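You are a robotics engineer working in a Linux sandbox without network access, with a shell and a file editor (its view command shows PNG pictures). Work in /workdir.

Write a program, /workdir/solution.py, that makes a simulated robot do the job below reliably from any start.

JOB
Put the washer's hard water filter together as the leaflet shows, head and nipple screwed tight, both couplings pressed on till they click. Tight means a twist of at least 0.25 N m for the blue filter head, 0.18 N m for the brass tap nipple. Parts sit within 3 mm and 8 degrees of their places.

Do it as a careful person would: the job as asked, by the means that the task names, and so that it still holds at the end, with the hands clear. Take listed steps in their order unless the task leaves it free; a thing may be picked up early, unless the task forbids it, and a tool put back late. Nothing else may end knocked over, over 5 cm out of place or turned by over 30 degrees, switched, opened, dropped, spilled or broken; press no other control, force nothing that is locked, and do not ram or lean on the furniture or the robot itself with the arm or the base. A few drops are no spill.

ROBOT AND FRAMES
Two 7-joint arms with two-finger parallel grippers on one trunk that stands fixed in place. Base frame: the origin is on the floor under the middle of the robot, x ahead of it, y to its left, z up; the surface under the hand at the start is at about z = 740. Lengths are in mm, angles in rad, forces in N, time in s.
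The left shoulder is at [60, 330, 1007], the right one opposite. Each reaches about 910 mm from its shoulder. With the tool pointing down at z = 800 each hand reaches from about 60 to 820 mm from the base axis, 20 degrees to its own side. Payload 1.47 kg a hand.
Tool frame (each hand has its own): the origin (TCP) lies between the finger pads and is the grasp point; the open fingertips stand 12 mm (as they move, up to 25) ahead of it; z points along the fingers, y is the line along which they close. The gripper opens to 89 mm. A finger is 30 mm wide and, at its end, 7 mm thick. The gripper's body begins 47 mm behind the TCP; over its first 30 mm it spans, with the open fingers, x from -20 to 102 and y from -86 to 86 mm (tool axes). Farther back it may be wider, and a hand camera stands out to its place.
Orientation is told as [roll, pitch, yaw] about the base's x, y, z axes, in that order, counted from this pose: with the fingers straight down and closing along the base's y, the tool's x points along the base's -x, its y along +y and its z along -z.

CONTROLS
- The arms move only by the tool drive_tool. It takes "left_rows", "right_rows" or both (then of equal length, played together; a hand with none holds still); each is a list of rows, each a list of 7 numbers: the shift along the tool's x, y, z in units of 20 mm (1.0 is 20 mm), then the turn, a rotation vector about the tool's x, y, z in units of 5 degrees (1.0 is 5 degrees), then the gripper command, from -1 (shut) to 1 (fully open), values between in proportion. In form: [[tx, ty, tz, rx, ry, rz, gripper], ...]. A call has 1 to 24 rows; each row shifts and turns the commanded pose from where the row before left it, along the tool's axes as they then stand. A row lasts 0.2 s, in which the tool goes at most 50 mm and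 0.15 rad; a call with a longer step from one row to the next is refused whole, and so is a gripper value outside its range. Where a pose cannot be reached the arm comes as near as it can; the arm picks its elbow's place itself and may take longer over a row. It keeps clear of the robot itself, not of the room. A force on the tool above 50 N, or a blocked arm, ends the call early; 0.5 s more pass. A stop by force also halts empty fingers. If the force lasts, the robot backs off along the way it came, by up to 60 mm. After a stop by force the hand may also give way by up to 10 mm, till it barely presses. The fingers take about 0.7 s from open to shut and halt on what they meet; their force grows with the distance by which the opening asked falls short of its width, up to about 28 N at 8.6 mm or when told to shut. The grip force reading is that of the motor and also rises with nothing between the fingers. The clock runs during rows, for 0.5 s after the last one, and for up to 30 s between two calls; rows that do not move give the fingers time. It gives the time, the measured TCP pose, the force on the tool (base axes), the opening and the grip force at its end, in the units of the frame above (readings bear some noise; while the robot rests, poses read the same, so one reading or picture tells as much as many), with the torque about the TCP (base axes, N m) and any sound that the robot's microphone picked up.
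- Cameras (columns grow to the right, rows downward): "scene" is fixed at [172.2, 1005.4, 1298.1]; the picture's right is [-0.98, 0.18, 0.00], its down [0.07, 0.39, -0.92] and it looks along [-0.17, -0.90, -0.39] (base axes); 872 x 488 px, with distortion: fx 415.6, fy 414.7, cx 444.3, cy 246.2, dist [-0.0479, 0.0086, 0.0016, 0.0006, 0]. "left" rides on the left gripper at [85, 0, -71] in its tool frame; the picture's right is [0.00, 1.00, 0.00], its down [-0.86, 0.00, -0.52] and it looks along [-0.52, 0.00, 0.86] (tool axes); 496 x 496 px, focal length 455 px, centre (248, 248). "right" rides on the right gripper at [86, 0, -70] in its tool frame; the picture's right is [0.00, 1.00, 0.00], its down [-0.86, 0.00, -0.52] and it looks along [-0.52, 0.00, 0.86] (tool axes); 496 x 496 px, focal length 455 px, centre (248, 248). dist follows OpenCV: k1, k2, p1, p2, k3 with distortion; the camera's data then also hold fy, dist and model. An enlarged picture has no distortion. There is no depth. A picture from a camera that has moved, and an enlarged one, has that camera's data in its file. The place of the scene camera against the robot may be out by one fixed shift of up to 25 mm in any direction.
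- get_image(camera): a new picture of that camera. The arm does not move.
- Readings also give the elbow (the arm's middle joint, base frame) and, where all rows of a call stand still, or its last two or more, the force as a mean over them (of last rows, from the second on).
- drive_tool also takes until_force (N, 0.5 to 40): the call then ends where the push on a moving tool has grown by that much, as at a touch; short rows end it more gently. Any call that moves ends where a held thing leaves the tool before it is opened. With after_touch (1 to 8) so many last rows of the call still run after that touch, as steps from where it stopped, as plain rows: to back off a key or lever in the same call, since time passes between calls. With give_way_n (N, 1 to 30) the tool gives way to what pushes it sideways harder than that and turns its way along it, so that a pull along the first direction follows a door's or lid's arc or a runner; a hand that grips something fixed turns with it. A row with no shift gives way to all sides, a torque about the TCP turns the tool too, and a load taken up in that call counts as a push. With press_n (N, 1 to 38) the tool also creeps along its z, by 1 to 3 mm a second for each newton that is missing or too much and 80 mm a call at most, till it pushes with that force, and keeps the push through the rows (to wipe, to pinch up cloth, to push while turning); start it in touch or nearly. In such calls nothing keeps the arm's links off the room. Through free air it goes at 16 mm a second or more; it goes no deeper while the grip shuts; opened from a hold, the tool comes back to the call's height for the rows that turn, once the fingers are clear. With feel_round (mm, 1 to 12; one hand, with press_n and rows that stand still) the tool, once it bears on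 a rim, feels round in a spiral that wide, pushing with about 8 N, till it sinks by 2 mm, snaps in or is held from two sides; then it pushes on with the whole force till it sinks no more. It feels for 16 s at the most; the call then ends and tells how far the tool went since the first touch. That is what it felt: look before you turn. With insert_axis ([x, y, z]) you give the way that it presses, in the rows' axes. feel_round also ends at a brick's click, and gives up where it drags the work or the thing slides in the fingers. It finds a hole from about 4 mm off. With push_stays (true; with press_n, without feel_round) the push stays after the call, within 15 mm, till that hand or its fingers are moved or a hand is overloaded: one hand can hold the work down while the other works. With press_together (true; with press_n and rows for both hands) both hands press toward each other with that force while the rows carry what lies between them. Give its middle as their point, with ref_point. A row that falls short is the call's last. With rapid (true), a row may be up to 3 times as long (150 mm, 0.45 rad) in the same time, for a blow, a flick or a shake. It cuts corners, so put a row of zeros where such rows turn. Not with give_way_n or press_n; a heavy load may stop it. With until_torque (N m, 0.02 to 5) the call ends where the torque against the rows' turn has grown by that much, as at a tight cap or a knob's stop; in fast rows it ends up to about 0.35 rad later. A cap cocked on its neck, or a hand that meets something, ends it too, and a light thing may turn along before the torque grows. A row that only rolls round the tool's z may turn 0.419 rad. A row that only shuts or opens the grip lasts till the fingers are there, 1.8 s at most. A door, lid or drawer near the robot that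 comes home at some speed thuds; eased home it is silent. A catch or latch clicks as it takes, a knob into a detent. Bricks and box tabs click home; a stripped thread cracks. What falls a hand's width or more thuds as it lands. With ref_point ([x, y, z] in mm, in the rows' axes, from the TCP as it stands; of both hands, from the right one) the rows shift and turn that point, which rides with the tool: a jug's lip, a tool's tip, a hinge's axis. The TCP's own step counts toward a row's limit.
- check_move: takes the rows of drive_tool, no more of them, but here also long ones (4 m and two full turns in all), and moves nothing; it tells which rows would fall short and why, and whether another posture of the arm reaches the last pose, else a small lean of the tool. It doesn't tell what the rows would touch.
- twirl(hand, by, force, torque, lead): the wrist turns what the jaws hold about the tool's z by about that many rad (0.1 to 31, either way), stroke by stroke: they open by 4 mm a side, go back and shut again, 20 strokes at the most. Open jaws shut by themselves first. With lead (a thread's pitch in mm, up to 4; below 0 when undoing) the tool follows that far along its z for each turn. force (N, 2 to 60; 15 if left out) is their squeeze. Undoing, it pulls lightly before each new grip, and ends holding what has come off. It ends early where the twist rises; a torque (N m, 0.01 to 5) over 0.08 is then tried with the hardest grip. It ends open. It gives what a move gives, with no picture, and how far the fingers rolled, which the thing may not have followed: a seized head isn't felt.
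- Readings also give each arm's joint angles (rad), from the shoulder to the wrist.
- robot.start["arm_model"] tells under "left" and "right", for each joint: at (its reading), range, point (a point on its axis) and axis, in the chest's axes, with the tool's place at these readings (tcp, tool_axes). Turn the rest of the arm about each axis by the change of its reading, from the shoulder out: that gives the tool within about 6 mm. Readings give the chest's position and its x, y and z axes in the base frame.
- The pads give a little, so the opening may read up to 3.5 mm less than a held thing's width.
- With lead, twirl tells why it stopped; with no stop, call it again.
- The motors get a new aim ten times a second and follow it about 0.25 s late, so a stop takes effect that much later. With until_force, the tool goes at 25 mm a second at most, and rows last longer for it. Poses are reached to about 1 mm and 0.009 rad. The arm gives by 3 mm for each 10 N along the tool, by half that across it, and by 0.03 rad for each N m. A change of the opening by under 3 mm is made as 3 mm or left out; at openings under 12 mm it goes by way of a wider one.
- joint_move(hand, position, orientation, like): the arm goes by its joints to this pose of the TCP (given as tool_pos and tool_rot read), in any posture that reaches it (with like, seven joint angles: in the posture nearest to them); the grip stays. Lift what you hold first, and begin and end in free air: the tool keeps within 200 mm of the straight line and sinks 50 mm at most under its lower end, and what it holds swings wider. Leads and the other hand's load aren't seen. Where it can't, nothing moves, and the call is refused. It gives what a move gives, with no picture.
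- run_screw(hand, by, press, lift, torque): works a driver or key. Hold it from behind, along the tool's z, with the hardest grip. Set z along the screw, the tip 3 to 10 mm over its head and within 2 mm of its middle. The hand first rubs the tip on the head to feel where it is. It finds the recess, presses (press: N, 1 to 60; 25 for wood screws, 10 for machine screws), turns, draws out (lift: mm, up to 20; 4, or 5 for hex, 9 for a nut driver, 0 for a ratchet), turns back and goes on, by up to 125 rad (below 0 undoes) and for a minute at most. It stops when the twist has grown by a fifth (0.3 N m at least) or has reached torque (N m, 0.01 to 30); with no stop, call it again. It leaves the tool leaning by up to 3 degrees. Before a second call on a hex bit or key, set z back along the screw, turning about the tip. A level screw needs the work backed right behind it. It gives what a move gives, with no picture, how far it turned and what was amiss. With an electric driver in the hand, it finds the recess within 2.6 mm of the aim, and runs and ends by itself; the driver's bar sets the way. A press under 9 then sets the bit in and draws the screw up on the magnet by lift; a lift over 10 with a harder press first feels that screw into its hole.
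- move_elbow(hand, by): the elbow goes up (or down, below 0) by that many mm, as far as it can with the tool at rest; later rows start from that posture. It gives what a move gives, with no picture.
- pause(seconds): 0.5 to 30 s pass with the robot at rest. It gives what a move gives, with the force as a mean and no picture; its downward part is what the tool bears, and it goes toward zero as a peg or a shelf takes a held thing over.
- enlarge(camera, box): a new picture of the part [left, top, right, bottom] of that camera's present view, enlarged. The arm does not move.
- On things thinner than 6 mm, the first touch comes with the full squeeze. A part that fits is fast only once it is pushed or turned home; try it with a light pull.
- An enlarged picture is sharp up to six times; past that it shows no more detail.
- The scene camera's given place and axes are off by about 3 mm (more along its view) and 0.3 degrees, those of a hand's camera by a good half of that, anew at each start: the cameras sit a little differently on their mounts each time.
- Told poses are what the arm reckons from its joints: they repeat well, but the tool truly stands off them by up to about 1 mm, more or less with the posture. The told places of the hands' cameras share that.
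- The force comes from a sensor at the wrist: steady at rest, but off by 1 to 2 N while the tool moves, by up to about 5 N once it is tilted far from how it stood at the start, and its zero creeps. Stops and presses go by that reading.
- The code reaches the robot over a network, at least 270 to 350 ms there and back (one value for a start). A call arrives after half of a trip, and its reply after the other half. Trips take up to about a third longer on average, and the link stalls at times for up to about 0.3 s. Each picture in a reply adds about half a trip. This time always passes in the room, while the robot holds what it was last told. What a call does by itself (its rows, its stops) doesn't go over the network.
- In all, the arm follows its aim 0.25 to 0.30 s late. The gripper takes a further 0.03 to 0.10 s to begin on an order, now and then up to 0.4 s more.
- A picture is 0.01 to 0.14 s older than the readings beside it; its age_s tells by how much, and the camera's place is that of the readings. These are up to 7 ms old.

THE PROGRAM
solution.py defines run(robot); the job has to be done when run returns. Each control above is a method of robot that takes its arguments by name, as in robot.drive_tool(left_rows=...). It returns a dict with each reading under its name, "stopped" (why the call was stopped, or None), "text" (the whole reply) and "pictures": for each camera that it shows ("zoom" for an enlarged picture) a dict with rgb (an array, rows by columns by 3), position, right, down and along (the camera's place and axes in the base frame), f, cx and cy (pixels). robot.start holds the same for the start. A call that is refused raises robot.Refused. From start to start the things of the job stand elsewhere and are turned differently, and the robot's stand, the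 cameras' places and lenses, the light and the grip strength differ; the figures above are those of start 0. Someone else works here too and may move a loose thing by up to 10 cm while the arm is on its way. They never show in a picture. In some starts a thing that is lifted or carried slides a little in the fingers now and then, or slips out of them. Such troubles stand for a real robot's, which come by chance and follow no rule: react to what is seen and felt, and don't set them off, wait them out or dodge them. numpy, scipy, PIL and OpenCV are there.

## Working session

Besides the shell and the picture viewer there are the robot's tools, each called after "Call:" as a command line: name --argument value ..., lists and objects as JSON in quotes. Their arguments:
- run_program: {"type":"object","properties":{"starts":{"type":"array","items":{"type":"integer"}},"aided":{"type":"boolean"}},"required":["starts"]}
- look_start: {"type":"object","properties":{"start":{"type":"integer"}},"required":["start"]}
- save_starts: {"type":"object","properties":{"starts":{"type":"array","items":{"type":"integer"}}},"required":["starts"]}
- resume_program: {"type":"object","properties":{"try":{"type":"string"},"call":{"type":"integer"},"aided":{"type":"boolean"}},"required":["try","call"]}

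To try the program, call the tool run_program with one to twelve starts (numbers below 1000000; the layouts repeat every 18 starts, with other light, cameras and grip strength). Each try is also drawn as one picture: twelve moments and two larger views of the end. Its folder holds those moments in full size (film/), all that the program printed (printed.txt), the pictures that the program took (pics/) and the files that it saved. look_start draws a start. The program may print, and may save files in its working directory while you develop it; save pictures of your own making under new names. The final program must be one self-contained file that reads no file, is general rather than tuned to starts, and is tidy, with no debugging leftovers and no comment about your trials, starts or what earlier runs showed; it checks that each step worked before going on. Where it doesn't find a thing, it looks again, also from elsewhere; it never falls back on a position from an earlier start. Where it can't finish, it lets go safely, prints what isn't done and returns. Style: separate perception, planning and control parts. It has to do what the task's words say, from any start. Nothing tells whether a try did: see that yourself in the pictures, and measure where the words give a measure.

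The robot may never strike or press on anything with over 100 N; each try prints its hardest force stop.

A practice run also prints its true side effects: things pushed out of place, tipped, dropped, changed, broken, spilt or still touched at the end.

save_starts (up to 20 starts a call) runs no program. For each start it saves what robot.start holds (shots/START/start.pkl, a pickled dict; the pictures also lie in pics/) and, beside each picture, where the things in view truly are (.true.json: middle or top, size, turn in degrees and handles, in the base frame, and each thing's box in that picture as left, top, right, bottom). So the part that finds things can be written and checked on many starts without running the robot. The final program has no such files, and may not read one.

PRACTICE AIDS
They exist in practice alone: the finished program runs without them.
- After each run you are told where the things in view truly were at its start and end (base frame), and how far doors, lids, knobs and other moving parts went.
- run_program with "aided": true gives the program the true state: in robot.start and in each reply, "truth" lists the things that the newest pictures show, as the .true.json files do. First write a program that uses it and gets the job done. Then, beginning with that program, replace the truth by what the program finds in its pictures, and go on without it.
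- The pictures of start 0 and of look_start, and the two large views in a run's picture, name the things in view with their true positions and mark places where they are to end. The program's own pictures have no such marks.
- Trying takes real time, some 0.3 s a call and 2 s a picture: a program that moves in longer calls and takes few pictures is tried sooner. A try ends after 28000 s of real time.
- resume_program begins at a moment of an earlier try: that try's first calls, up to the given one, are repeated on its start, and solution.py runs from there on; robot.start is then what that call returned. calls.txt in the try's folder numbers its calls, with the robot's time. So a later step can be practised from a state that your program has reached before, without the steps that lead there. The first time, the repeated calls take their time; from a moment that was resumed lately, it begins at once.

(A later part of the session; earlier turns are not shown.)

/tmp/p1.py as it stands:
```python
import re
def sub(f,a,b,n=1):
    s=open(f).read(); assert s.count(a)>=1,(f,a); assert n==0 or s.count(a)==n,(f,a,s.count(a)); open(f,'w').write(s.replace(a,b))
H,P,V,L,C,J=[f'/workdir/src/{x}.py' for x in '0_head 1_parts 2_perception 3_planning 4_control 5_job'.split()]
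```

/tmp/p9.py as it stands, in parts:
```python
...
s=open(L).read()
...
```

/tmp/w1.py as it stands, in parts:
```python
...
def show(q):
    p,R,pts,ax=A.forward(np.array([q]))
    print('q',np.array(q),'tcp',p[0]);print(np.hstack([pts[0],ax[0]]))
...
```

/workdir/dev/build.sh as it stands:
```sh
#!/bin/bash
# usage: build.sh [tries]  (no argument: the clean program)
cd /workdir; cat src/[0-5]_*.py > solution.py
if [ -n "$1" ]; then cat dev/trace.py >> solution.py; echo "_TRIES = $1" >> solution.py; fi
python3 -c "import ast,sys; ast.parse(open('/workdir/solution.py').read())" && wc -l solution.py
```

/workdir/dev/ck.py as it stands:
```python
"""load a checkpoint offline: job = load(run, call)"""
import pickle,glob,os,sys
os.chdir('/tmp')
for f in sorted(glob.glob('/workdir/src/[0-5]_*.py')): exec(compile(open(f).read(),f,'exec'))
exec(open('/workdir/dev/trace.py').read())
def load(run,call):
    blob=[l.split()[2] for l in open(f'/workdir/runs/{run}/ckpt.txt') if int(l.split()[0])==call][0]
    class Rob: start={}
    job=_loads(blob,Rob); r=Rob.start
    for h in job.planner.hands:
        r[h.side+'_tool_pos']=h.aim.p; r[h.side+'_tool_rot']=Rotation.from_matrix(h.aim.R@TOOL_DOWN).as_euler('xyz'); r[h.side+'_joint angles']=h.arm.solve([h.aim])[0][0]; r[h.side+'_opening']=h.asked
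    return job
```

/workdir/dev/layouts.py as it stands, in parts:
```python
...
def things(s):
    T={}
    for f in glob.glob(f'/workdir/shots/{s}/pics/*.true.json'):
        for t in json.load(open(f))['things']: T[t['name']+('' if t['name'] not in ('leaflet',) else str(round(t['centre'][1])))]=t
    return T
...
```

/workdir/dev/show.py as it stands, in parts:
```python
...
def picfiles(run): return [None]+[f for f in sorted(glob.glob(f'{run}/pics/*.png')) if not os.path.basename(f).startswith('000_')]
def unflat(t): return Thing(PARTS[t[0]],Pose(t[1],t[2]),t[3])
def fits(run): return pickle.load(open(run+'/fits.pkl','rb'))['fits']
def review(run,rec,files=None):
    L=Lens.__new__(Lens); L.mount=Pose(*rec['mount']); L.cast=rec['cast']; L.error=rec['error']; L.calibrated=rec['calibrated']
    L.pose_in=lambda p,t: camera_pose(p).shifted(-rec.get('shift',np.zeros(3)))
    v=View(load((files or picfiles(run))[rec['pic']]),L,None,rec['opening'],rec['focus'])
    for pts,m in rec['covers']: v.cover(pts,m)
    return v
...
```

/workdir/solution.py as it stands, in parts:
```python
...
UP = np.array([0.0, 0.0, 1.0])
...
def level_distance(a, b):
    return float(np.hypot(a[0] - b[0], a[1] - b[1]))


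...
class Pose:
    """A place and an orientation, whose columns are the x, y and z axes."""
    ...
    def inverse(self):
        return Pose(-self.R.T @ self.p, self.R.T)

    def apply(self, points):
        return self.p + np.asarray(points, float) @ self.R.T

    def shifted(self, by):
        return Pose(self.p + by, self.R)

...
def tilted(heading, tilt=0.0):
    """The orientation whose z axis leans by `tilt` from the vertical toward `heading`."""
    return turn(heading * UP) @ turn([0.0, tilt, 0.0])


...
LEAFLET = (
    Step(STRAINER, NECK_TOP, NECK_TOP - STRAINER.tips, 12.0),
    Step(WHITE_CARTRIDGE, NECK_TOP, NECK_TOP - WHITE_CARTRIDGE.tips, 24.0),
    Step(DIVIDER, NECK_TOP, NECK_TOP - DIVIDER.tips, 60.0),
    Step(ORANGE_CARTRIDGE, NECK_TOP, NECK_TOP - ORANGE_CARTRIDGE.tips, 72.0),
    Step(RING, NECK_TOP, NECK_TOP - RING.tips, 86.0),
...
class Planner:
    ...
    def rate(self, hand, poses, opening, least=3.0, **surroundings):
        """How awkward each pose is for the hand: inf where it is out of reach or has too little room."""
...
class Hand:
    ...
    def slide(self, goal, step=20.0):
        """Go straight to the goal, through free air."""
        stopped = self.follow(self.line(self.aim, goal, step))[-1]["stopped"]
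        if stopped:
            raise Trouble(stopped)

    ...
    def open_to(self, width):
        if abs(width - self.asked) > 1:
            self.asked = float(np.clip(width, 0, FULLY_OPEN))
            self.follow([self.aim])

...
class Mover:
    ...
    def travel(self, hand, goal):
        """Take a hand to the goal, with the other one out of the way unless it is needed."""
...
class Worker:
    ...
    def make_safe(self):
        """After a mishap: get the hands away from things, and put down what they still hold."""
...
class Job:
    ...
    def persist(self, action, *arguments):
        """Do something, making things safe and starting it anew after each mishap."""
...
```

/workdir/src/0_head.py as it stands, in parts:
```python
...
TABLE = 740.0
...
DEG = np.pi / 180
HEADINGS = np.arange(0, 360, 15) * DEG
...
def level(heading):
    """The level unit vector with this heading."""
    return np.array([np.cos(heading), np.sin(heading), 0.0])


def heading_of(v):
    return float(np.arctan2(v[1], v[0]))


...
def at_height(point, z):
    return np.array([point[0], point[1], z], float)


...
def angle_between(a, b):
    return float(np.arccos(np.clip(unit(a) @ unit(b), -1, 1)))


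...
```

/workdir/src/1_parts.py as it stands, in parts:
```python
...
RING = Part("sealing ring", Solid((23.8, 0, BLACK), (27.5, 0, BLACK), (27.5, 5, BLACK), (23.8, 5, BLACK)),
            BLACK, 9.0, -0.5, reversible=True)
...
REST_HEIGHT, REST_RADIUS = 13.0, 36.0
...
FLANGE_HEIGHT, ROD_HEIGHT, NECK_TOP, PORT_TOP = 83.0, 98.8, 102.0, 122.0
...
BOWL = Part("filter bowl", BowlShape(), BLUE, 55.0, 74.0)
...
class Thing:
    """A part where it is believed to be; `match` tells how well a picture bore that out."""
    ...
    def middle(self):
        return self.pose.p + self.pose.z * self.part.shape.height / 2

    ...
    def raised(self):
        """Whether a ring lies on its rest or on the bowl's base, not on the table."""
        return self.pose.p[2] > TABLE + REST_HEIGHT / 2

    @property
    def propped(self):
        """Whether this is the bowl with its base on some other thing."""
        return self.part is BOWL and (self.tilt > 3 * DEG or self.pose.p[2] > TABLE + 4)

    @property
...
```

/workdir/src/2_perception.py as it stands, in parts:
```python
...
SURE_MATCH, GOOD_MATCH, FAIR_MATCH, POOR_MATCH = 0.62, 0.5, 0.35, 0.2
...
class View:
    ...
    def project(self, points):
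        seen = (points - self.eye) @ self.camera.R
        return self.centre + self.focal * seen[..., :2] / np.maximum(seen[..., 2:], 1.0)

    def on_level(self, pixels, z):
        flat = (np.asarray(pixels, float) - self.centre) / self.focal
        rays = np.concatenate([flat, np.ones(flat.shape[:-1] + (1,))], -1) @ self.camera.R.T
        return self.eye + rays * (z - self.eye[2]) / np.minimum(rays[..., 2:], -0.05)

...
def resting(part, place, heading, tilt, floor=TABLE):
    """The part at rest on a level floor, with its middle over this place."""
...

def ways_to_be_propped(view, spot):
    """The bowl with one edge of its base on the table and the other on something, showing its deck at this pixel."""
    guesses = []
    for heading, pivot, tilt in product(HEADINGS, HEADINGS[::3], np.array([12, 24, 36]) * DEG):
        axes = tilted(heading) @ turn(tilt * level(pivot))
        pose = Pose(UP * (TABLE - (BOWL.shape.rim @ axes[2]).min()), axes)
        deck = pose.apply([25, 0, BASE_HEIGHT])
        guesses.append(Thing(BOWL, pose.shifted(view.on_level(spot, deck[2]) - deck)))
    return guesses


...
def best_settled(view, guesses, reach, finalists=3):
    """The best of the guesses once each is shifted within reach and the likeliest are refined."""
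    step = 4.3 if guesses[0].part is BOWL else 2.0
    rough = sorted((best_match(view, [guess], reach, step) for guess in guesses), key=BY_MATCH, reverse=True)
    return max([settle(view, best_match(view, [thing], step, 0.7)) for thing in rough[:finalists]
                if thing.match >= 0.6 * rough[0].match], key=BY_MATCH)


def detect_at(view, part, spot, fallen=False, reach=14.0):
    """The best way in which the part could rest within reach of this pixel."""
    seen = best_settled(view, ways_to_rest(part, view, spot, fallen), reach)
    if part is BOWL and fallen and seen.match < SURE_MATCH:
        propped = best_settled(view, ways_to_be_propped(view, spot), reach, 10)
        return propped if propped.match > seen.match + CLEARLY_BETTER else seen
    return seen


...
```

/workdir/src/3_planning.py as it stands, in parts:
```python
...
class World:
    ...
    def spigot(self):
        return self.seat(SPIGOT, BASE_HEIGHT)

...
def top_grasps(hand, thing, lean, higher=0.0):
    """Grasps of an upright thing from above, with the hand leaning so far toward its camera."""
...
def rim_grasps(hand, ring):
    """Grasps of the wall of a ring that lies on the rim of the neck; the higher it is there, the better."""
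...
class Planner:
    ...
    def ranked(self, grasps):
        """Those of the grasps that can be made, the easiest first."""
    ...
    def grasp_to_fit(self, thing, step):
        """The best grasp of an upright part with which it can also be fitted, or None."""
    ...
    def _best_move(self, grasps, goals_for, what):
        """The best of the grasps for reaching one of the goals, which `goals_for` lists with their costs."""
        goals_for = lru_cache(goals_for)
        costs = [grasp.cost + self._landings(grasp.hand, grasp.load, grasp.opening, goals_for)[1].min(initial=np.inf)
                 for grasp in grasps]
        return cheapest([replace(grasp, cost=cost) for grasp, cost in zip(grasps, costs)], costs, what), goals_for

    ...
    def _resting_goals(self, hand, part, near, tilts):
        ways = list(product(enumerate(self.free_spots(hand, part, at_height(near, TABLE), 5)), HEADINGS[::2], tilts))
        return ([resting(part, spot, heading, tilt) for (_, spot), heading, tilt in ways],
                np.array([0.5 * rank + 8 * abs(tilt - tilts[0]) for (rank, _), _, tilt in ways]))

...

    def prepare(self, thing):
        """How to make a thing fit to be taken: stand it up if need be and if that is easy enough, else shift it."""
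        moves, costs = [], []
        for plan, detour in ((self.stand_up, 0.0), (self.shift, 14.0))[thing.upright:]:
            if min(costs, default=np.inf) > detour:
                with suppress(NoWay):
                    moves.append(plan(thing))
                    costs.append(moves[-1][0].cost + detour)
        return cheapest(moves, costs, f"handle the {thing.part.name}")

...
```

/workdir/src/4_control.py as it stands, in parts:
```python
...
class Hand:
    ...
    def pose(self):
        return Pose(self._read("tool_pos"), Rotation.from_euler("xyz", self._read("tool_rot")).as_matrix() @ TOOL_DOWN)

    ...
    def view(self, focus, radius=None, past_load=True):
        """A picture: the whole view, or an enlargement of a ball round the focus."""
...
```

Call:
resume_program --try "054_start308" --call 37 --aided true

```text
start 308: the program ran to its end; ended at 236 s after 63 calls; force stops 0; side effects: none; picture: runs/055_start308/film.png
truly, at the start (base frame, mm): clear filter bowl middle [487.0, -245.0, 791.0], turned -97.0 degrees; steel strainer middle [621.0, -30.0, 746.0], turned 12.0 degrees; white pleated cartridge middle [395.0, 6.0, 758.0], turned 134.0 degrees; green divider middle [518.0, 36.0, 746.0], turned 99.0 degrees; orange descaler cartridge middle [634.0, 185.0, 753.0], turned 106.0 degrees; black sealing ring middle [610.0, 77.0, 755.0], turned -82.0 degrees; red screen washer middle [549.0, -69.0, 747.0], turned -42.0 degrees; blue filter head middle [678.0, -250.0, 755.0], turned -15.0 degrees; brass tap nipple middle [679.0, -73.0, 754.0], turned 85.0 degrees; yellow hose coupling middle [501.0, -346.0, 752.0], turned 24.0 degrees; grey hose coupling middle [394.0, -89.0, 752.0], turned 152.0 degrees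; wooden ring rest middle [610.0, 77.0, 746.0], turned -82.0 degrees; white guide roller middle [640.0, 420.0, 748.0], turned -90.0 degrees
truly, at the end (base frame, mm): clear filter bowl middle [445.0, 140.0, 791.0], turned 78.0 degrees; steel strainer middle [441.0, 121.0, 758.0], turned 22.0 degrees; white pleated cartridge middle [395.0, 6.0, 758.0], turned 134.0 degrees; green divider middle [518.0, 36.0, 746.0], turned 99.0 degrees; orange descaler cartridge middle [634.0, 185.0, 753.0], turned 106.0 degrees; black sealing ring middle [610.0, 77.0, 755.0], turned -82.0 degrees; red screen washer middle [549.0, -69.0, 747.0], turned -42.0 degrees; blue filter head middle [678.0, -250.0, 755.0], turned -15.0 degrees; brass tap nipple middle [679.0, -73.0, 754.0], turned 85.0 degrees; yellow hose coupling middle [391.0, -344.0, 752.0], turned 77.0 degrees; grey hose coupling middle [394.0, -89.0, 752.0], turned 152.0 degrees; wooden ring rest middle [610.0, 77.0, 746.0], turned -82.0 degrees; white guide roller middle [640.0, 420.0, 748.0], turned -90.0 degrees; white guide roller middle [640.0, 470.0, 748.0], turned -90.0 degrees
resume at 85.9 85.9
Traceback (most recent call last):
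  File "solution.py", line 2552, in run
    job.run()
    ~~~~~~~^^
  File "solution.py", line 2412, in run
    self.persist(self.fit, step)
    ~~~~~~~~~~~~^^^^^^^^^^^^^^^^
  File "solution.py", line 2285, in persist
    return action(*arguments)
  File "solution.py", line 2564, in _fit1
    if step.part is globals().get(_STOP): raise RuntimeError("stop here")
                                          ^^^^^^^^^^^^^^^^^^^^^^^^^^^^^^^
RuntimeError: stop here
```

Call:
resume_program --try "054_start287" --call 194 --aided true

```text
start 287: the program ran to its end; ended at 1060 s after 306 calls; force stops 0; side effects: none; picture: runs/056_start287/film.png
truly, at the start (base frame, mm): clear filter bowl middle [402.0, -53.0, 791.0], turned -22.0 degrees; steel strainer middle [407.0, -204.0, 746.0], turned -70.0 degrees; white pleated cartridge middle [397.0, 179.0, 758.0], turned 128.0 degrees; green divider middle [495.0, 106.0, 746.0], turned 16.0 degrees; orange descaler cartridge middle [634.0, -99.0, 753.0], turned -28.0 degrees; black sealing ring middle [583.0, 34.0, 755.0], turned -98.0 degrees; red screen washer middle [604.0, -272.0, 747.0], turned -65.0 degrees; blue filter head middle [527.0, -403.0, 755.0], turned 49.0 degrees; brass tap nipple middle [476.0, -263.0, 754.0], turned -26.0 degrees; yellow hose coupling middle [557.0, -186.0, 752.0], turned 151.0 degrees; grey hose coupling middle [556.0, -114.0, 752.0], turned -76.0 degrees; wooden ring rest middle [583.0, 34.0, 746.0], turned -98.0 degrees; white guide roller middle [590.0, 420.0, 748.0], turned -90.0 degrees; leaflet middle [780.0, -45.0, 873.0], turned -88.0 degrees
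truly, at the end (base frame, mm): clear filter bowl middle [405.0, 180.0, 791.0], turned 75.0 degrees; steel strainer middle [400.0, 161.0, 758.0], turned -64.0 degrees; white pleated cartridge middle [399.0, 160.0, 782.0], turned 131.0 degrees; orange descaler cartridge middle [400.0, 160.0, 825.0], turned -32.0 degrees; black sealing ring middle [399.0, 220.0, 753.0], turned 7.0 degrees; yellow hose coupling middle [666.0, -200.0, 752.0], turned -64.0 degrees
resume at 368.6 368.6
Trying again: the sealing ring is not where it was.
Trying again: the sealing ring is not where it was.
Trying again: the sealing ring is nowhere to be seen.
Trying again: the fingers missed the sealing ring.
Trying again: the sealing ring is not where it was.
Trying again: the fingers missed the sealing ring.
Trying again: the fingers missed the sealing ring.
Trying again: the sealing ring is not where it was.
Trying again: the sealing ring is nowhere to be seen.
Trying again: the fingers missed the sealing ring.
Trying again: the sealing ring is not where it was.
Trying again: the fingers missed the sealing ring.
Giving up: too many tries.
Not fitted: sealing ring, filter head, screen washer, tap nipple, yellow coupling, grey coupling.
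```

Call:
resume_program --try "054_start288" --call 37 --aided true

```text
start 288: the program ran to its end; ended at 205 s after 63 calls; force stops 0; side effects: none; picture: runs/057_start288/film.png
truly, at the start (base frame, mm): clear filter bowl middle [519.0, -184.0, 791.0], turned 158.0 degrees; steel strainer middle [378.0, -144.0, 746.0], turned 96.0 degrees; white pleated cartridge middle [436.0, -304.0, 758.0], turned -18.0 degrees; green divider middle [726.0, 39.0, 746.0], turned 151.0 degrees; orange descaler cartridge middle [394.0, 40.0, 753.0], turned -152.0 degrees; black sealing ring middle [543.0, -73.0, 755.0], turned -83.0 degrees; red screen washer middle [549.0, -495.0, 747.0], turned 160.0 degrees; blue filter head middle [634.0, -202.0, 755.0], turned -14.0 degrees; brass tap nipple middle [356.0, -380.0, 754.0], turned 145.0 degrees; yellow hose coupling middle [373.0, -299.0, 752.0], turned -140.0 degrees; grey hose coupling middle [439.0, -394.0, 752.0], turned -134.0 degrees; wooden ring rest middle [543.0, -73.0, 746.0], turned -83.0 degrees
truly, at the end (base frame, mm): clear filter bowl middle [407.0, 179.0, 791.0], turned 75.0 degrees; steel strainer middle [401.0, 160.0, 758.0], turned 84.0 degrees; white pleated cartridge middle [436.0, -304.0, 758.0], turned -18.0 degrees; green divider middle [726.0, 39.0, 746.0], turned 151.0 degrees; orange descaler cartridge middle [386.0, 70.0, 753.0], turned -127.0 degrees; black sealing ring middle [543.0, -73.0, 755.0], turned -83.0 degrees; blue filter head middle [634.0, -202.0, 755.0], turned -14.0 degrees; brass tap nipple middle [356.0, -380.0, 754.0], turned 145.0 degrees; yellow hose coupling middle [373.0, -299.0, 752.0], turned -140.0 degrees; grey hose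 coupling middle [439.0, -394.0, 752.0], turned -134.0 degrees; white guide roller middle [590.0, 320.0, 748.0], turned -90.0 degrees; wooden ring rest middle [543.0, -73.0, 746.0], turned -83.0 degrees; white guide roller middle [590.0, 370.0, 748.0], turned -90.0 degrees; black spacer middle [645.0, 365.0, 749.0], turned -90.0 degrees; white guide roller middle [590.0, 420.0, 748.0], turned -90.0 degrees; wing nut middle [702.0, 335.0, 750.0], turned -75.0 degrees
resume at 82.1 82.1
Traceback (most recent call last):
  File "solution.py", line 2552, in run
    job.run()
    ~~~~~~~^^
  File "solution.py", line 2412, in run
    self.persist(self.fit, step)
    ~~~~~~~~~~~~^^^^^^^^^^^^^^^^
  File "solution.py", line 2285, in persist
    return action(*arguments)
  File "solution.py", line 2564, in _fit1
    if step.part is globals().get(_STOP): raise RuntimeError("stop here")
                                          ^^^^^^^^^^^^^^^^^^^^^^^^^^^^^^^
RuntimeError: stop here
```

```bash
cd /workdir; grep -v "joint\|MAKE_SAFE\|FIT seal\|STATION" runs/056_start287/log.txt | cut -c1-175 | head -70
```

```text
 195  370.3     R rows1 g89 [488.1, -33.9, 959.4] h-2 l1 F [-0.2, -0.4, -0.4] T [0.07, -0.04, -0.01] o 88.8 
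 198  375.0   identify p2 sealing ring m0.57 at [439.9  18.3 755.5] tilt 0.0 h-0 moved [ 0.   4.9 -0. ] err [0.9 1.3 1.5] true tilt 155
 210  401.4 TAKE right filter bowl cost 4.6
 211  406.2     R rows1 g79 [512.6, -261.1, 1171.7] h165 l7 F [0.6, 0.1, -0.1] T [0.0, 0.09, -0.01] o 78.9 
 213  408.2   recheck p7 filter bowl m0.68 at [437.2 -39.9 791. ] tilt 0.0 h71 moved [ 0.1  0.3 -0. ] err [0.3 0.1 0. ] true tilt 0 yaw 72.0
 214  410.0     R rows1 g79 [437.6, -39.7, 895.4] h165 l0 F [-0.2, -0.5, -0.4] T [0.09, -0.04, -0.01] o 78.9 
 215  413.9     R rows10 g79 f5 [437.0, -39.9, 835.9] h165 l0 F [-0.3, -0.5, 0.1] T [0.08, -0.05, 0.0] o 78.9 
 216  415.4     R rows1 g44 [437.1, -40.0, 836.2] h165 l0 F [-0.3, -0.9, 0.2] T [0.08, -0.02, 0.0] o 54.8 
 217  416.8     R rows3 g44 [437.0, -40.0, 863.3] h165 l0 F [-0.1, -0.3, -2.3] T [0.03, -0.01, -0.01] o 54.8 
 217  416.8 SET_DOWN right filter bowl@[400. 140. 791.] t0 h75 
 220  423.1     R rows13 g44 f3.5 [400.3, 139.9, 836.1] h169 l0 F [0.1, -0.4, -2.1] T [0.05, 0.02, 0.0] o 54.8 stopped in row 12 
 221  424.3     R rows1 g73 [400.6, 140.1, 836.3] h169 l0 F [-0.1, -0.6, 0.1] T [0.11, -0.02, -0.01] o 73.3 
 222  426.5     R rows7 g73 [399.8, 139.6, 911.6] h169 l0 F [-0.2, -0.1, -0.2] T [0.02, -0.04, -0.01] o 73.3 
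 222  426.5 TAKE right sealing ring cost 0.4
 223  428.3     R rows1 g19 [399.9, 139.7, 911.4] h169 l0 F [-0.2, -0.3, -0.2] T [0.06, -0.03, -0.01] o 18.5 
 226  434.9   recheck p8 sealing ring m0.04 at [425.5  34.4 755.5] tilt 0.0 h0 moved [-14.5  16.1   0. ] err [  26.5 -163.6    1.5] true tilt 155
 226  434.9 TROUBLE Trouble the sealing ring is not where it was
 227  436.7     R rows1 g30 [462.5, 24.5, 852.4] h-75 l0 F [0.2, -0.7, -0.1] T [0.11, 0.03, 0.0] o 30.4 
 228  439.7     R rows6 g30 f15 [462.9, 24.1, 907.3] h-75 l0 F [-0.2, -0.6, 0.1] T [0.1, -0.04, -0.01] o 30.4 
 228  439.7 MAKE_ROOM sealing ring
 229  441.2     R rows1 g89 [462.6, 24.5, 907.5] h-75 l0 F [-0.3, -0.4, 0.3] T [0.07, -0.06, -0.01] o 88.8 
 232  447.2   identify p10 tap nipple m0.40 at [423.2 182.1 753.8] tilt 115.1 h-135 moved [ 20.3 -15.1  11.3] err [-52.8 445.1  -0.2] true tilt 92
 236  457.3   identify p12 sealing ring m0.57 at [399.9 198.  755.5] tilt 0.0 h0 moved [0.5 5.4 0. ] err [0.9 0.  1.5] true tilt 155
 245  477.7 TAKE right filter bowl cost 3.4
 246  482.7     R rows1 g79 [512.5, -261.1, 1171.4] h165 l7 F [0.4, 0.0, -0.5] T [0.03, 0.07, 0.0] o 78.9 
 248  488.1   recheck p16 filter bowl m0.64 at [400.1 140.1 791. ] tilt 0.0 h76 moved [ 0.1  0.1 -0. ] err [-0.  -0.5  0. ] true tilt 0 yaw 76.0
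 249  490.1     R rows1 g79 [399.9, 139.7, 895.5] h-14 l0 F [-0.4, -0.6, -0.2] T [0.1, -0.07, -0.02] o 78.9 
 250  494.0     R rows10 g79 f5 [400.0, 139.8, 835.8] h-14 l0 F [-0.3, -0.4, -0.2] T [0.08, -0.05, -0.02] o 78.9 
 251  495.2     R rows1 g44 [400.0, 139.9, 836.1] h-14 l0 F [-0.2, -0.8, 0.1] T [0.11, -0.03, 0.0] o 54.8 
 252  496.7     R rows3 g44 [399.7, 140.0, 863.4] h-14 l0 F [-0.2, -0.6, -2.5] T [0.08, -0.03, -0.02] o 54.8 
 252  496.7 SET_DOWN right filter bowl@[440. -40. 791.] t0 h75 
 254  502.4     R rows13 g44 f3.5 [440.2, -39.3, 836.3] h-15 l0 F [0.0, -0.4, -1.9] T [0.06, 0.0, 0.01] o 54.8 stopped in row 11 
 255  504.4     R rows1 g73 [439.9, -40.2, 835.0] h-15 l0 F [-0.3, -0.5, 0.0] T [0.09, -0.05, 0.0] o 73.3 
 256  506.6     R rows7 g73 [439.6, -39.8, 910.4] h-15 l0 F [-0.1, -0.5, -0.2] T [0.08, -0.02, -0.01] o 73.3 
 256  506.6 TAKE right sealing ring cost 0.2
 257  509.0     R rows1 g19 [439.8, -39.8, 911.0] h-15 l0 F [-0.1, -0.6, -0.2] T [0.1, -0.01, -0.01] o 18.5 
 259  510.8   recheck p17 sealing ring m0.04 at [383.1 185.2 755.5] tilt 0.0 h-0 moved [-16.8 -12.9  -0. ] err [-56.9 165.2   1.5] true tilt 156
 259  510.8 TROUBLE Trouble the sealing ring is not where it was
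 260  512.7     R rows1 g30 [400.3, 174.8, 852.3] h-0 l0 F [-0.2, -0.6, -0.1] T [0.1, -0.03, 0.0] o 30.4 
 261  515.7     R rows6 g30 f15 [400.1, 174.3, 907.7] h-0 l0 F [-0.2, -0.7, -0.1] T [0.11, -0.03, -0.02] o 30.4 
 265  521.9   identify p19 sealing ring m0.47 at [435.3  20.6 755.5] tilt 0.0 h0 moved [-1.   0.4  0. ] err [-4.7  0.6  1.5] true tilt 156
 268  530.2     R rows1 g89 [280.0, -364.6, 1080.2] h80 l0 F [0.1, -0.5, 0.1] T [0.09, 0.0, 0.0] o 88.8 
 281  554.7   identify p25 filter head m0.81 at [ 527.6 -402.6  755.5] tilt 0.0 h-0 moved [16.5  1.8 -0. ] err [0.6 0.4 0.5] true tilt 0
 290  583.7   identify p29 filter head m0.85 at [ 527.3 -403.2  755.5] tilt 0.0 h-0 moved [ 4.7 -0.1  0. ] err [ 0.3 -0.2  0.5] true tilt 0
 296  606.8   identify p32 sealing ring m0.41 at [441.8  24.3 755.5] tilt 0.0 h-0 moved [-2.4 -1.1 -0. ] err [1.8 4.3 1.5] true tilt 156
 297  606.8   identify p33 grey coupling m0.68 at [ 611.1 -212.9  752. ] tilt 100.8 h-119 moved [0.9 5.8 9.5] err [ 0.1 -5.9 -0. ] true tilt 102
 297  606.8 INSPECT sealing ring
 299  620.0   recheck p34 filter bowl m0.72 at [440.4 -39.3 791. ] tilt 0.0 h75 moved [0.4 0.7 0. ] err [-0.5 -1.   0. ] true tilt 0 yaw 75.0
 300  620.0   fit_ring p35 sealing ring m0.08 at [443.3 -36.8 837.1] tilt 25.0 h-150 moved [3.  2.5 8.6] err [  3.3 -56.8  83.1] true tilt 156
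 300  620.0 TROUBLE Trouble the sealing ring is nowhere to be seen
 301  623.0     L rows1 g89 [333.6, -30.7, 932.8] h175 l24 F [0.2, -0.6, 1.0] T [0.09, 0.1, 0.0] o 88.4 
 302  626.1     L rows6 g89 f15 [311.3, -29.4, 983.3] h175 l24 F [0.2, -0.5, 0.9] T [0.07, 0.09, -0.01] o 88.4 
 305  628.2   identify p37 sealing ring m0.47 at [435.6  20.4 755.5] tilt 0.0 h0 moved [-0.7  0.3  0. ] err [-4.4  0.4  1.5] true tilt 156
 308  633.2   identify p39 sealing ring m0.60 at [441.   17.7 755.5] tilt 0.0 h0 moved [ 1.6  0.3 -0. ] err [ 1.  -2.3  1.5] true tilt 156
 317  652.1 TAKE right sealing ring cost 9.4
 318  656.4     R rows1 g19 [512.6, -260.3, 1171.5] h165 l7 F [0.5, -0.1, -0.2] T [0.05, 0.08, 0.0] o 18.5 
 321  660.7   recheck p43 sealing ring m0.54 at [440.5  20.9 755.5] tilt 0.0 h0 moved [-0.6  3.3 -0. ] err [0.5 0.9 1.5] true tilt 156
 322  662.4     R rows1 g19 [417.0, 21.1, 837.4] h90 l0 F [-0.2, -0.6, 0.1] T [0.12, -0.02, 0.0] o 18.5 
 323  666.2     R rows10 g19 f5 [417.1, 20.7, 777.6] h90 l0 F [-0.3, -0.5, 0.0] T [0.1, -0.03, 0.0] o 18.5 
 324  667.4     R rows1 g5 [417.2, 20.8, 777.6] h90 l0 F [-0.2, -0.5, -0.2] T [0.11, -0.03, 0.0] o 5.0 
 324  667.4 TROUBLE Trouble the fingers missed the sealing ring
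 325  668.6     R rows1 g17 [417.1, 20.7, 777.6] h90 l0 F [-0.1, -0.8, -0.3] T [0.14, 0.0, 0.0] o 16.8 
 326  671.7     R rows6 g17 f15 [417.3, 21.1, 832.3] h90 l0 F [0.1, -0.6, -0.1] T [0.12, 0.02, 0.0] o 16.8 
 326  671.7 MAKE_ROOM sealing ring
 326  671.7 TAKE right filter bowl cost 4.6
 329  678.4     R rows1 g79 [440.6, -39.2, 910.6] h165 l0 F [-0.2, -0.2, -0.2] T [0.06, -0.02, 0.0] o 78.9 
 330  678.4   recheck p44 filter bowl m0.68 at [441.  -39.2 791. ] tilt 0.0 h75 moved [ 0.7  0.1 -0. ] err [ 1.2 -0.9  0. ] true tilt 0 yaw 75.0
 331  680.2     R rows1 g79 [441.2, -38.9, 896.0] h165 l0 F [0.0, -0.5, -0.5] T [0.09, 0.01, -0.01] o 78.9 
 332  684.1     R rows10 g79 f5 [440.6, -38.8, 835.9] h165 l0 F [-0.2, -0.4, -0.2] T [0.08, -0.03, 0.0] o 78.9 
 333  685.5     R rows1 g44 [440.7, -38.8, 836.1] h165 l0 F [0.1, -0.4, 0.1] T [0.06, 0.0, 0.01] o 54.8 
```

```bash
cd /workdir; cat > /tmp/p58.py <<'E'
exec(open('/tmp/p1.py').read())
sub(P,'''        """Whether this is the bowl with its base on some other thing."""
        return self.part is BOWL and (self.tilt > 3 * DEG or self.pose.p[2] > TABLE + 4)
''','''        """Whether this is the bowl or the ring with one side on some other thing."""
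        if self.part is RING:
            return self.tilt > 6 * DEG
        return self.part is BOWL and (self.tilt > 3 * DEG or self.pose.p[2] > TABLE + 4)
''')
sub(P,'''        """Whether a ring lies on its rest or on the bowl's base, not on the table."""
        return self.pose.p[2] > TABLE + REST_HEIGHT / 2
''','''        """Whether a ring lies on its rest or on the bowl's base, wholly or in part."""
        return self.pose.p[2] > TABLE + REST_HEIGHT / 2 or self.propped
''')
sub(V,'''def ways_to_be_propped(view, spot):
    """The bowl with one edge of its base on the table and the other on something, showing its deck at this pixel."""
    guesses = []
''','''def ways_to_be_propped(part, view, spot):
    """The ring, or the bowl's base, at this pixel with one edge on the table and the other on something."""
    if part is RING:
        return [resting(RING, view.on_level(spot, TABLE + 12), heading, tilt * DEG)
                for heading, tilt in product(HEADINGS[::2], (14, 24, 34))]
    guesses = []
''')
sub(V,'''    if part is BOWL and fallen and seen.match < SURE_MATCH:
        propped = best_settled(view, ways_to_be_propped(view, spot), reach, 10)
''','''    if part in (BOWL, RING) and fallen and FAIR_MATCH * (part is RING) < seen.match < PLAIN_MATCH[part]:
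        propped = best_settled(view, ways_to_be_propped(part, view, spot), reach, 10)
''')
E
cat > /tmp/rg_ring.py <<'E'
import sys,time
exec(open('/workdir/dev/show.py').read().split("if __name__")[0])
def ring_ways(view,spot): return [resting(RING, view.on_level(spot, TABLE + 12), heading, tilt * DEG) for heading, tilt in product(HEADINGS[::2], (14, 24, 34))]
Thing.propped=property(lambda s: s.tilt>6*DEG if s.part is RING else s.part is BOWL and (s.tilt > 3 * DEG or s.pose.p[2] > TABLE + 4))
for run in sys.argv[1:]:
  for run in sorted(glob.glob('/workdir/runs/'+run)):
    F=picfiles(run)
    for r in fits(run):
        if r['fn'] in ('recheck','identify') and r['out'][0]=='sealing ring' and r['truth']:
            v=review(run,r,F); old=unflat(r['out']); t=time.time()
            p=best_settled(v,ring_ways(v,v.project(old.middle)),14.,10)
            print(run[-12:],r['pic'],r['fn'],f'{old.match:.2f} z{old.middle[2]:.0f} -> {p.match:.2f} tilt {p.tilt/DEG:.0f} h{p.heading/DEG:.0f}',p.middle-r['truth']['centre'],r['truth']['tilt'],f'{time.time()-t:.1f}s')
E
python3 /tmp/rg_ring.py 056_start287 '050_start26*' 031_start103 2>&1 | cut -c1-130
```

```text
056_start287 2 identify 0.57 z755 -> 0.79 tilt 24 h120 [ 2.43  0.42 -3.27] 155 0.9s
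056_start287 8 recheck 0.04 z755 -> 0.12 tilt 34 h150 [  12.31 -145.12    3.73] 155 0.7s
056_start287 12 identify 0.57 z756 -> 0.78 tilt 24 h147 [ 2.79 -0.42 -5.07] 155 0.7s
056_start287 17 recheck 0.04 z756 -> 0.12 tilt 34 h-30 [-77.82 150.62   4.3 ] 156 0.5s
056_start287 19 identify 0.47 z756 -> 0.58 tilt 24 h120 [ 1.62 -2.31  1.02] 156 0.7s
056_start287 32 identify 0.41 z755 -> 0.59 tilt 31 h118 [2.07 2.22 4.05] 156 0.7s
056_start287 37 identify 0.47 z756 -> 0.58 tilt 30 h124 [ 4.23 -4.73 -2.98] 156 0.6s
056_start287 39 identify 0.60 z755 -> 0.78 tilt 18 h177 [ 2.94 -3.15 -2.49] 156 0.6s
056_start287 43 recheck 0.54 z755 -> 0.80 tilt 25 h144 [ 0.97 -1.93 -1.09] 156 0.6s
056_start287 45 recheck 0.03 z755 -> 0.07 tilt 34 h-120 [  15.06 -184.63    3.16] 156 0.5s
056_start287 48 identify 0.53 z756 -> 0.75 tilt 23 h121 [ 3.   -1.01 -4.06] 156 0.7s
056_start287 52 recheck 0.54 z755 -> 0.78 tilt 25 h120 [ 1.41 -1.99 -1.16] 156 0.7s
056_start287 53 recheck 0.54 z755 -> 0.73 tilt 24 h143 [ 0.72 -1.01 -0.87] 156 0.7s
056_start287 55 recheck 0.01 z755 -> 0.08 tilt 33 h-120 [-71.49 181.69   5.66] 157 0.5s
056_start287 57 identify 0.48 z756 -> 0.58 tilt 23 h94 [ 1.69 -2.31  2.09] 157 0.6s
056_start287 69 identify 0.48 z743 -> 0.66 tilt 23 h120 [-0.17 -3.81 -0.3 ] 157 0.6s
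056_start287 74 identify 0.47 z756 -> 0.58 tilt 23 h145 [ 1.47 -2.    2.1 ] 157 0.5s
056_start287 76 identify 0.63 z755 -> 0.80 tilt 18 h-148 [ 2.99 -2.9  -2.4 ] 157 0.6s
056_start287 77 recheck 0.53 z755 -> 0.77 tilt 24 h144 [ 0.29 -0.86  1.15] 157 0.6s
056_start287 79 recheck 0.03 z756 -> 0.11 tilt 35 h-30 [  20.15 -142.77    6.44] 156 0.5s
056_start287 83 identify 0.54 z756 -> 0.75 tilt 23 h94 [ 2.52 -1.24 -3.34] 156 0.6s
056_start287 87 recheck 0.54 z755 -> 0.76 tilt 25 h120 [ 1.04 -1.69 -0.65] 156 0.7s
050_start260 5 identify 0.78 z755 -> 0.78 tilt 1 h-150 [-0.26  2.5  -1.94] 0 0.7s
050_start260 52 recheck 0.78 z756 -> 0.76 tilt 6 h29 [ 0.75 -0.06 -0.68] 0 0.5s
050_start261 7 identify 0.79 z755 -> 0.71 tilt 5 h121 [-2.23  1.08 -2.79] 0 0.6s
050_start261 53 recheck 0.78 z755 -> 0.78 tilt 1 h30 [-2.84  0.07 -2.53] 0 0.5s
050_start262 8 identify 0.76 z755 -> 0.69 tilt 7 h180 [0.11 1.38 0.03] 0 0.8s
050_start262 51 recheck 0.77 z755 -> 0.76 tilt 1 h-60 [-2.19  1.2  -1.52] 0 0.6s
050_start263 5 identify 0.76 z755 -> 0.77 tilt 1 h-150 [ 4.48  0.57 -5.21] 0 0.6s
050_start263 55 recheck 0.76 z755 -> 0.76 tilt 1 h30 [-1.07 -0.62 -1.32] 0 0.6s
050_start264 6 identify 0.78 z755 -> 0.78 tilt 1 h-150 [ 1.87 -0.59 -7.08] 0 0.6s
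050_start264 54 recheck 0.76 z755 -> 0.76 tilt 0 h-150 [ 1.18  0.35 -1.26] 0 0.5s
050_start265 5 identify 0.79 z755 -> 0.81 tilt 1 h-120 [ 4.23 -0.72 -8.05] 0 0.5s
050_start265 52 recheck 0.78 z756 -> 0.74 tilt 6 h-1 [-0.89  1.92 -2.54] 0 0.6s
050_start266 5 identify 0.78 z755 -> 0.79 tilt 1 h-120 [ 2.56  1.4  -5.04] 0 0.6s
050_start266 53 recheck 0.78 z755 -> 0.00 tilt 14 h0 [ -9.15 -11.99  -5.92] 0 0.4s
050_start267 5 identify 0.78 z755 -> 0.79 tilt 1 h-120 [ 5.66  1.64 -5.35] 0 0.6s
050_start267 50 recheck 0.77 z755 -> 0.76 tilt 0 h120 [ 1.58 -0.33 -1.68] 0 0.6s
050_start268 5 identify 0.78 z755 -> 0.80 tilt 2 h-150 [ 1.13  2.76 -6.33] 0 0.6s
050_start268 60 recheck 0.80 z755 -> 0.79 tilt 0 h61 [-0.06  0.33 -1.26] 0 0.5s
050_start269 5 identify 0.80 z755 -> 0.82 tilt 2 h-150 [ 0.98 -3.18 -7.69] 0 0.5s
050_start269 55 recheck 0.78 z755 -> 0.77 tilt 1 h30 [-2.12 -0.48 -2.24] 0 0.5s
031_start103 6 identify 0.79 z755 -> 0.73 tilt 6 h-151 [ 0.03 -2.47 -1.8 ] 0 0.5s
031_start103 50 recheck 0.75 z755 -> 0.77 tilt 1 h30 [-1.22  1.01 -1.1 ] 0 0.5s
031_start103 60 recheck 0.82 z742 -> 0.82 tilt 0 h-120 [-0.61  0.94  0.46] 0 0.6s
031_start103 66 identify 0.38 z743 -> 0.42 tilt 25 h-64 [-13.7   10.08  -6.71] 149 0.5s
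031_start103 75 identify 0.39 z742 -> 0.80 tilt 31 h-30 [-0.69 -0.89 -0.8 ] 149 0.7s
```

```bash
cd /workdir; python3 - <<'E'
s=open('/tmp/p58.py').read()
s=s.replace("if part in (BOWL, RING) and fallen and FAIR_MATCH * (part is RING) < seen.match < PLAIN_MATCH[part]:","if part in (BOWL, RING) and fallen and seen.match < SURE_MATCH:")
s+='''
sub(L,\'\'\'def rim_grasps(hand, ring):
    """Grasps of the wall of a ring that lies on the rim of the neck; the higher it is there, the better."""
\'\'\',\'\'\'def slant_grasps(hand, ring, prop):
    """Grasps of the wall of a ring that lies on a prop of this height; the higher the wall is there, the better."""
\'\'\')
sub(L,"TABLE + NECK_TOP + 0.8)","TABLE + prop + 0.8)")
sub(L,"list(rim_grasps(hand, seen) if step.part is RING else top_grasps(hand, seen, lean))","list(slant_grasps(hand, seen, NECK_TOP) if step.part is RING else top_grasps(hand, seen, lean))")
sub(L,\'\'\'    """All the grasps with which a thing could be carried as it rests."""
    if thing.upright:
\'\'\',\'\'\'    """All the grasps with which a thing could be carried as it rests."""
    if thing.propped:
        yield from slant_grasps(hand, thing, REST_HEIGHT)
    elif thing.upright:
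\'\'\')
sub(P,"        return self.tilt < 30 * DEG\\n","        return self.tilt < (60 if self.part is RING else 30) * DEG\\n")
sub(J,"self.planner.grasp_to_fit(thing, step) if thing.upright else None","self.planner.grasp_to_fit(thing, step) if thing.upright and not thing.propped else None")
'''
open('/tmp/p58.py','w').write(s)
E
python3 /tmp/p58.py; grep -n "upright" src/[345]*.py | cut -c1-150; grep -n "dead_ends" src/*.py | cut -c1-140
```

```text
src/3_planning.py:152:        """The part upright at this height over its place in the filter."""
src/3_planning.py:229:    """Grasps of an upright thing from above, with the hand leaning so far toward its camera."""
src/3_planning.py:231:    upright = Pose(thing.pose.p, tilted(thing.heading if part is BOWL else 0.0))
src/3_planning.py:235:        tips = upright.p + UP * (part.tips + higher + 9 * abs(np.sin(lean))) + aside * axes[:, 1]
src/3_planning.py:236:        load = Thing(part, fingers_at(tips, axes, part.width).inverse() @ upright)
src/3_planning.py:292:    """Grasps of an upright or capsized thing with the lowest corners of the pads, for a hand that may lean far."""
src/3_planning.py:294:    if thing.upright:
src/3_planning.py:311:    """The leans at which to take a thing that isn't upright and the tilts at which to let it go, in degrees.
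src/3_planning.py:326:    elif thing.upright:
src/3_planning.py:329:    if not (thing.upright or thing.capsized):
src/3_planning.py:424:        """The best grasp of an upright part with which it can also be fitted, or None."""
src/3_planning.py:495:        """How to take a thing that isn't upright and turn it toward its foot."""
src/3_planning.py:506:            goals, costs = self._resting_goals(hand, thing.part, MIDFIELD, (0.0 if thing.upright else thing.tilt,))
src/3_planning.py:507:            if goals and not thing.upright:
src/3_planning.py:518:        for plan, detour in ((self.stand_up, 0.0), (self.shift, 14.0))[thing.upright:]:
src/3_planning.py:528:        tilts = list(dict.fromkeys((0.0 if held.upright else held.tilt, 0.0, *held.part.lies_at, *held.part.lands_at)))
src/5_job.py:71:        """Get the part into a hand, upright; stand it up or shift it first if it needs that."""
src/5_job.py:74:            grasp = self.planner.grasp_to_fit(thing, step) if thing.upright and not thing.propped else None
src/5_job.py:85:        raise Trouble(f"the {step.part.name} does not stay upright")
src/3_planning.py:348:        self.dead_ends = []  # hands and poses that have not worked
src/3_planning.py:383:        for end in (pose for its_hand, pose in self.dead_ends if its_hand is hand):
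src/4_control.py:187:        self.planner.dead_ends.append((hand, goal))
src/4_control.py:389:            self.planner.dead_ends.append((hand, pose))
```

```bash
cd /workdir; cat > /tmp/p59.py <<'E'
exec(open('/tmp/p1.py').read())
sub(P,"        return self.tilt < (60 if self.part is RING else 30) * DEG\n","        return self.tilt < 30 * DEG\n")
sub(L,'''    if thing.propped:
        yield from slant_grasps(hand, thing, REST_HEIGHT)
    elif thing.upright:
''','''    if thing.upright:
''')
sub(L,'''    def prepare(self, thing):
        """How to make a thing fit to be taken: stand it up if need be and if that is easy enough, else shift it."""
''','''    def lay_flat(self, ring):
        """How to take a ring off what props it up."""
        grasps = self.ranked([grasp for hand in self.hands for grasp in slant_grasps(hand, ring, REST_HEIGHT)])
        return self._best_move(grasps[:4], lambda hand: self._resting_goals(hand, RING, ring.middle, (0.0, ring.tilt)),
                               "lay the sealing ring flat")

    def prepare(self, thing):
        """How to make a thing fit to be taken: stand it up if need be and if that is easy enough, else shift it."""
        if thing.propped:
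            return self.lay_flat(thing)
''')
E
python3 /tmp/p59.py; cat > /tmp/x.py <<'E'
exec(open('/workdir/dev/ck.py').read())
job=load('054_start287',194); W=job.world
for h in (100,120,144,160):
    W.things[RING]=resting(RING,np.array([440.,18,740]),h*DEG,24*DEG)
    try:
        g,_=job.planner.prepare(W.things[RING]); print(h,g.hand.side,g.pose.p,heading_of(g.pose.R[:,0])/DEG,g.cost, 'off high',angle_between(at_height(g.pose.p-W.things[RING].middle,0),-level(h*DEG))/DEG)
    except NoWay as e: print(e)
print(W.things[BOWL].pose.p,W.spigot.middle)
E
python3 /tmp/x.py; cat /tmp/exp_drop*.py | head -60; ls /tmp/exp*
```

```text
100 right [419.4  12.5 778.6] 105.0 -0.7434344011102054 off high 85.00000000000001
120 right [419.4  12.5 778.6] 105.0 48.51898352017837 off high 105.0
144 right [419.4  12.5 778.6] 105.0 101.43322389923665 off high 129.0
160 right [419.4  12.5 778.6] 105.0 128.49062281883909 off high 145.0
[437.  -40.2 740. ] [455.1  12.8 760. ]

_sd = Worker.set_down
def _drop(self, hand, goal, leeway=np.inf):
    if goal.part is BOWL and not _S.get("dropped"):
        _S["dropped"] = 1
        rng = np.random.default_rng(int(abs(hand.pose.p).sum() * 1000))
        things = [t for t in self.world.things.values() if t.part is not BOWL]
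        things = [things[i] for i in rng.permutation(len(things))]
        for t in things:
            for _ in range(6):
                R = tilted(self.world.things[BOWL].heading + rng.uniform(-1, 1))
                p = at_height(t.middle, TABLE + rng.uniform(48, 60)) - R @ [rng.uniform(-25, 65), rng.uniform(-28, 28), 0]
                try:
                    self.mover.travel(hand, Pose(p, R) @ hand.load.pose.inverse())
                except Trouble:
                    continue
                print("DROP on", t.part.name, R.T @ (t.middle - p)); self.planner.dead_ends.clear()
                hand.open_to(85)
    return _sd(self, hand, goal, leeway)
Worker.set_down = _drop
/tmp/expA.py
/tmp/expB.py
/tmp/expC.py
/tmp/expF.py
/tmp/exp_drop_bowl.py<string>:100: DeprecationWarning: Pickle, copy, and deepcopy support will be removed from itertools in Python 3.14.
```

```bash
cd /workdir; cat > /tmp/exp_ring.py <<'E'

def _EXP(job):
    W, step = job.world, LEAFLET[4]
    job.persist(job.scout.survey); job.persist(job.station_bowl)
    hand = job.persist(job.fetch, step)
    rng = np.random.default_rng(int(abs(hand.pose.p).sum() * 1000))
    kind = rng.choice(["rest", "base", "base", "part"])
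    for _ in range(60):
        d = level(rng.uniform(0, 7))
        if kind == "rest": p = at_height(W.rest + d * rng.uniform(25, 50), TABLE + 35)
        elif kind == "base": p = at_height(W.things[BOWL].pose.apply([rng.uniform(40, 90), rng.uniform(-48, 48), 0]), TABLE + 45)
        else:
            t = list(W.things.values())[rng.integers(len(W.things))]; p = at_height(t.middle + d * 24, TABLE + 55)
        if level_distance(p, W.things[BOWL].pose.p) < 53: continue
        pose = Pose(p, tilted(rng.uniform(0, 7))) @ hand.load.pose.inverse()
        if not np.isfinite(job.planner.rate(hand, [pose], 30, 6.0, load=hand.load, ignore=[RING])[0]): continue
        try: job.mover.travel(hand, pose)
        except Trouble: continue
        break
    print("DROP", kind, W.things[BOWL].pose.inverse().apply(p)); job.planner.dead_ends.clear()
    try: hand.open_to(25); hand.slide(hand.aim.shifted(UP * 10))
    except Trouble: job.worker.make_safe()
    _S["job"] = job
    try: job.persist(job.fit, step); print("FITTED")
    except Trouble as e: print("FAILED", e)
E
dev/build.sh 7; cat /tmp/exp_ring.py >> solution.py
```

```text
2571 solution.py
```

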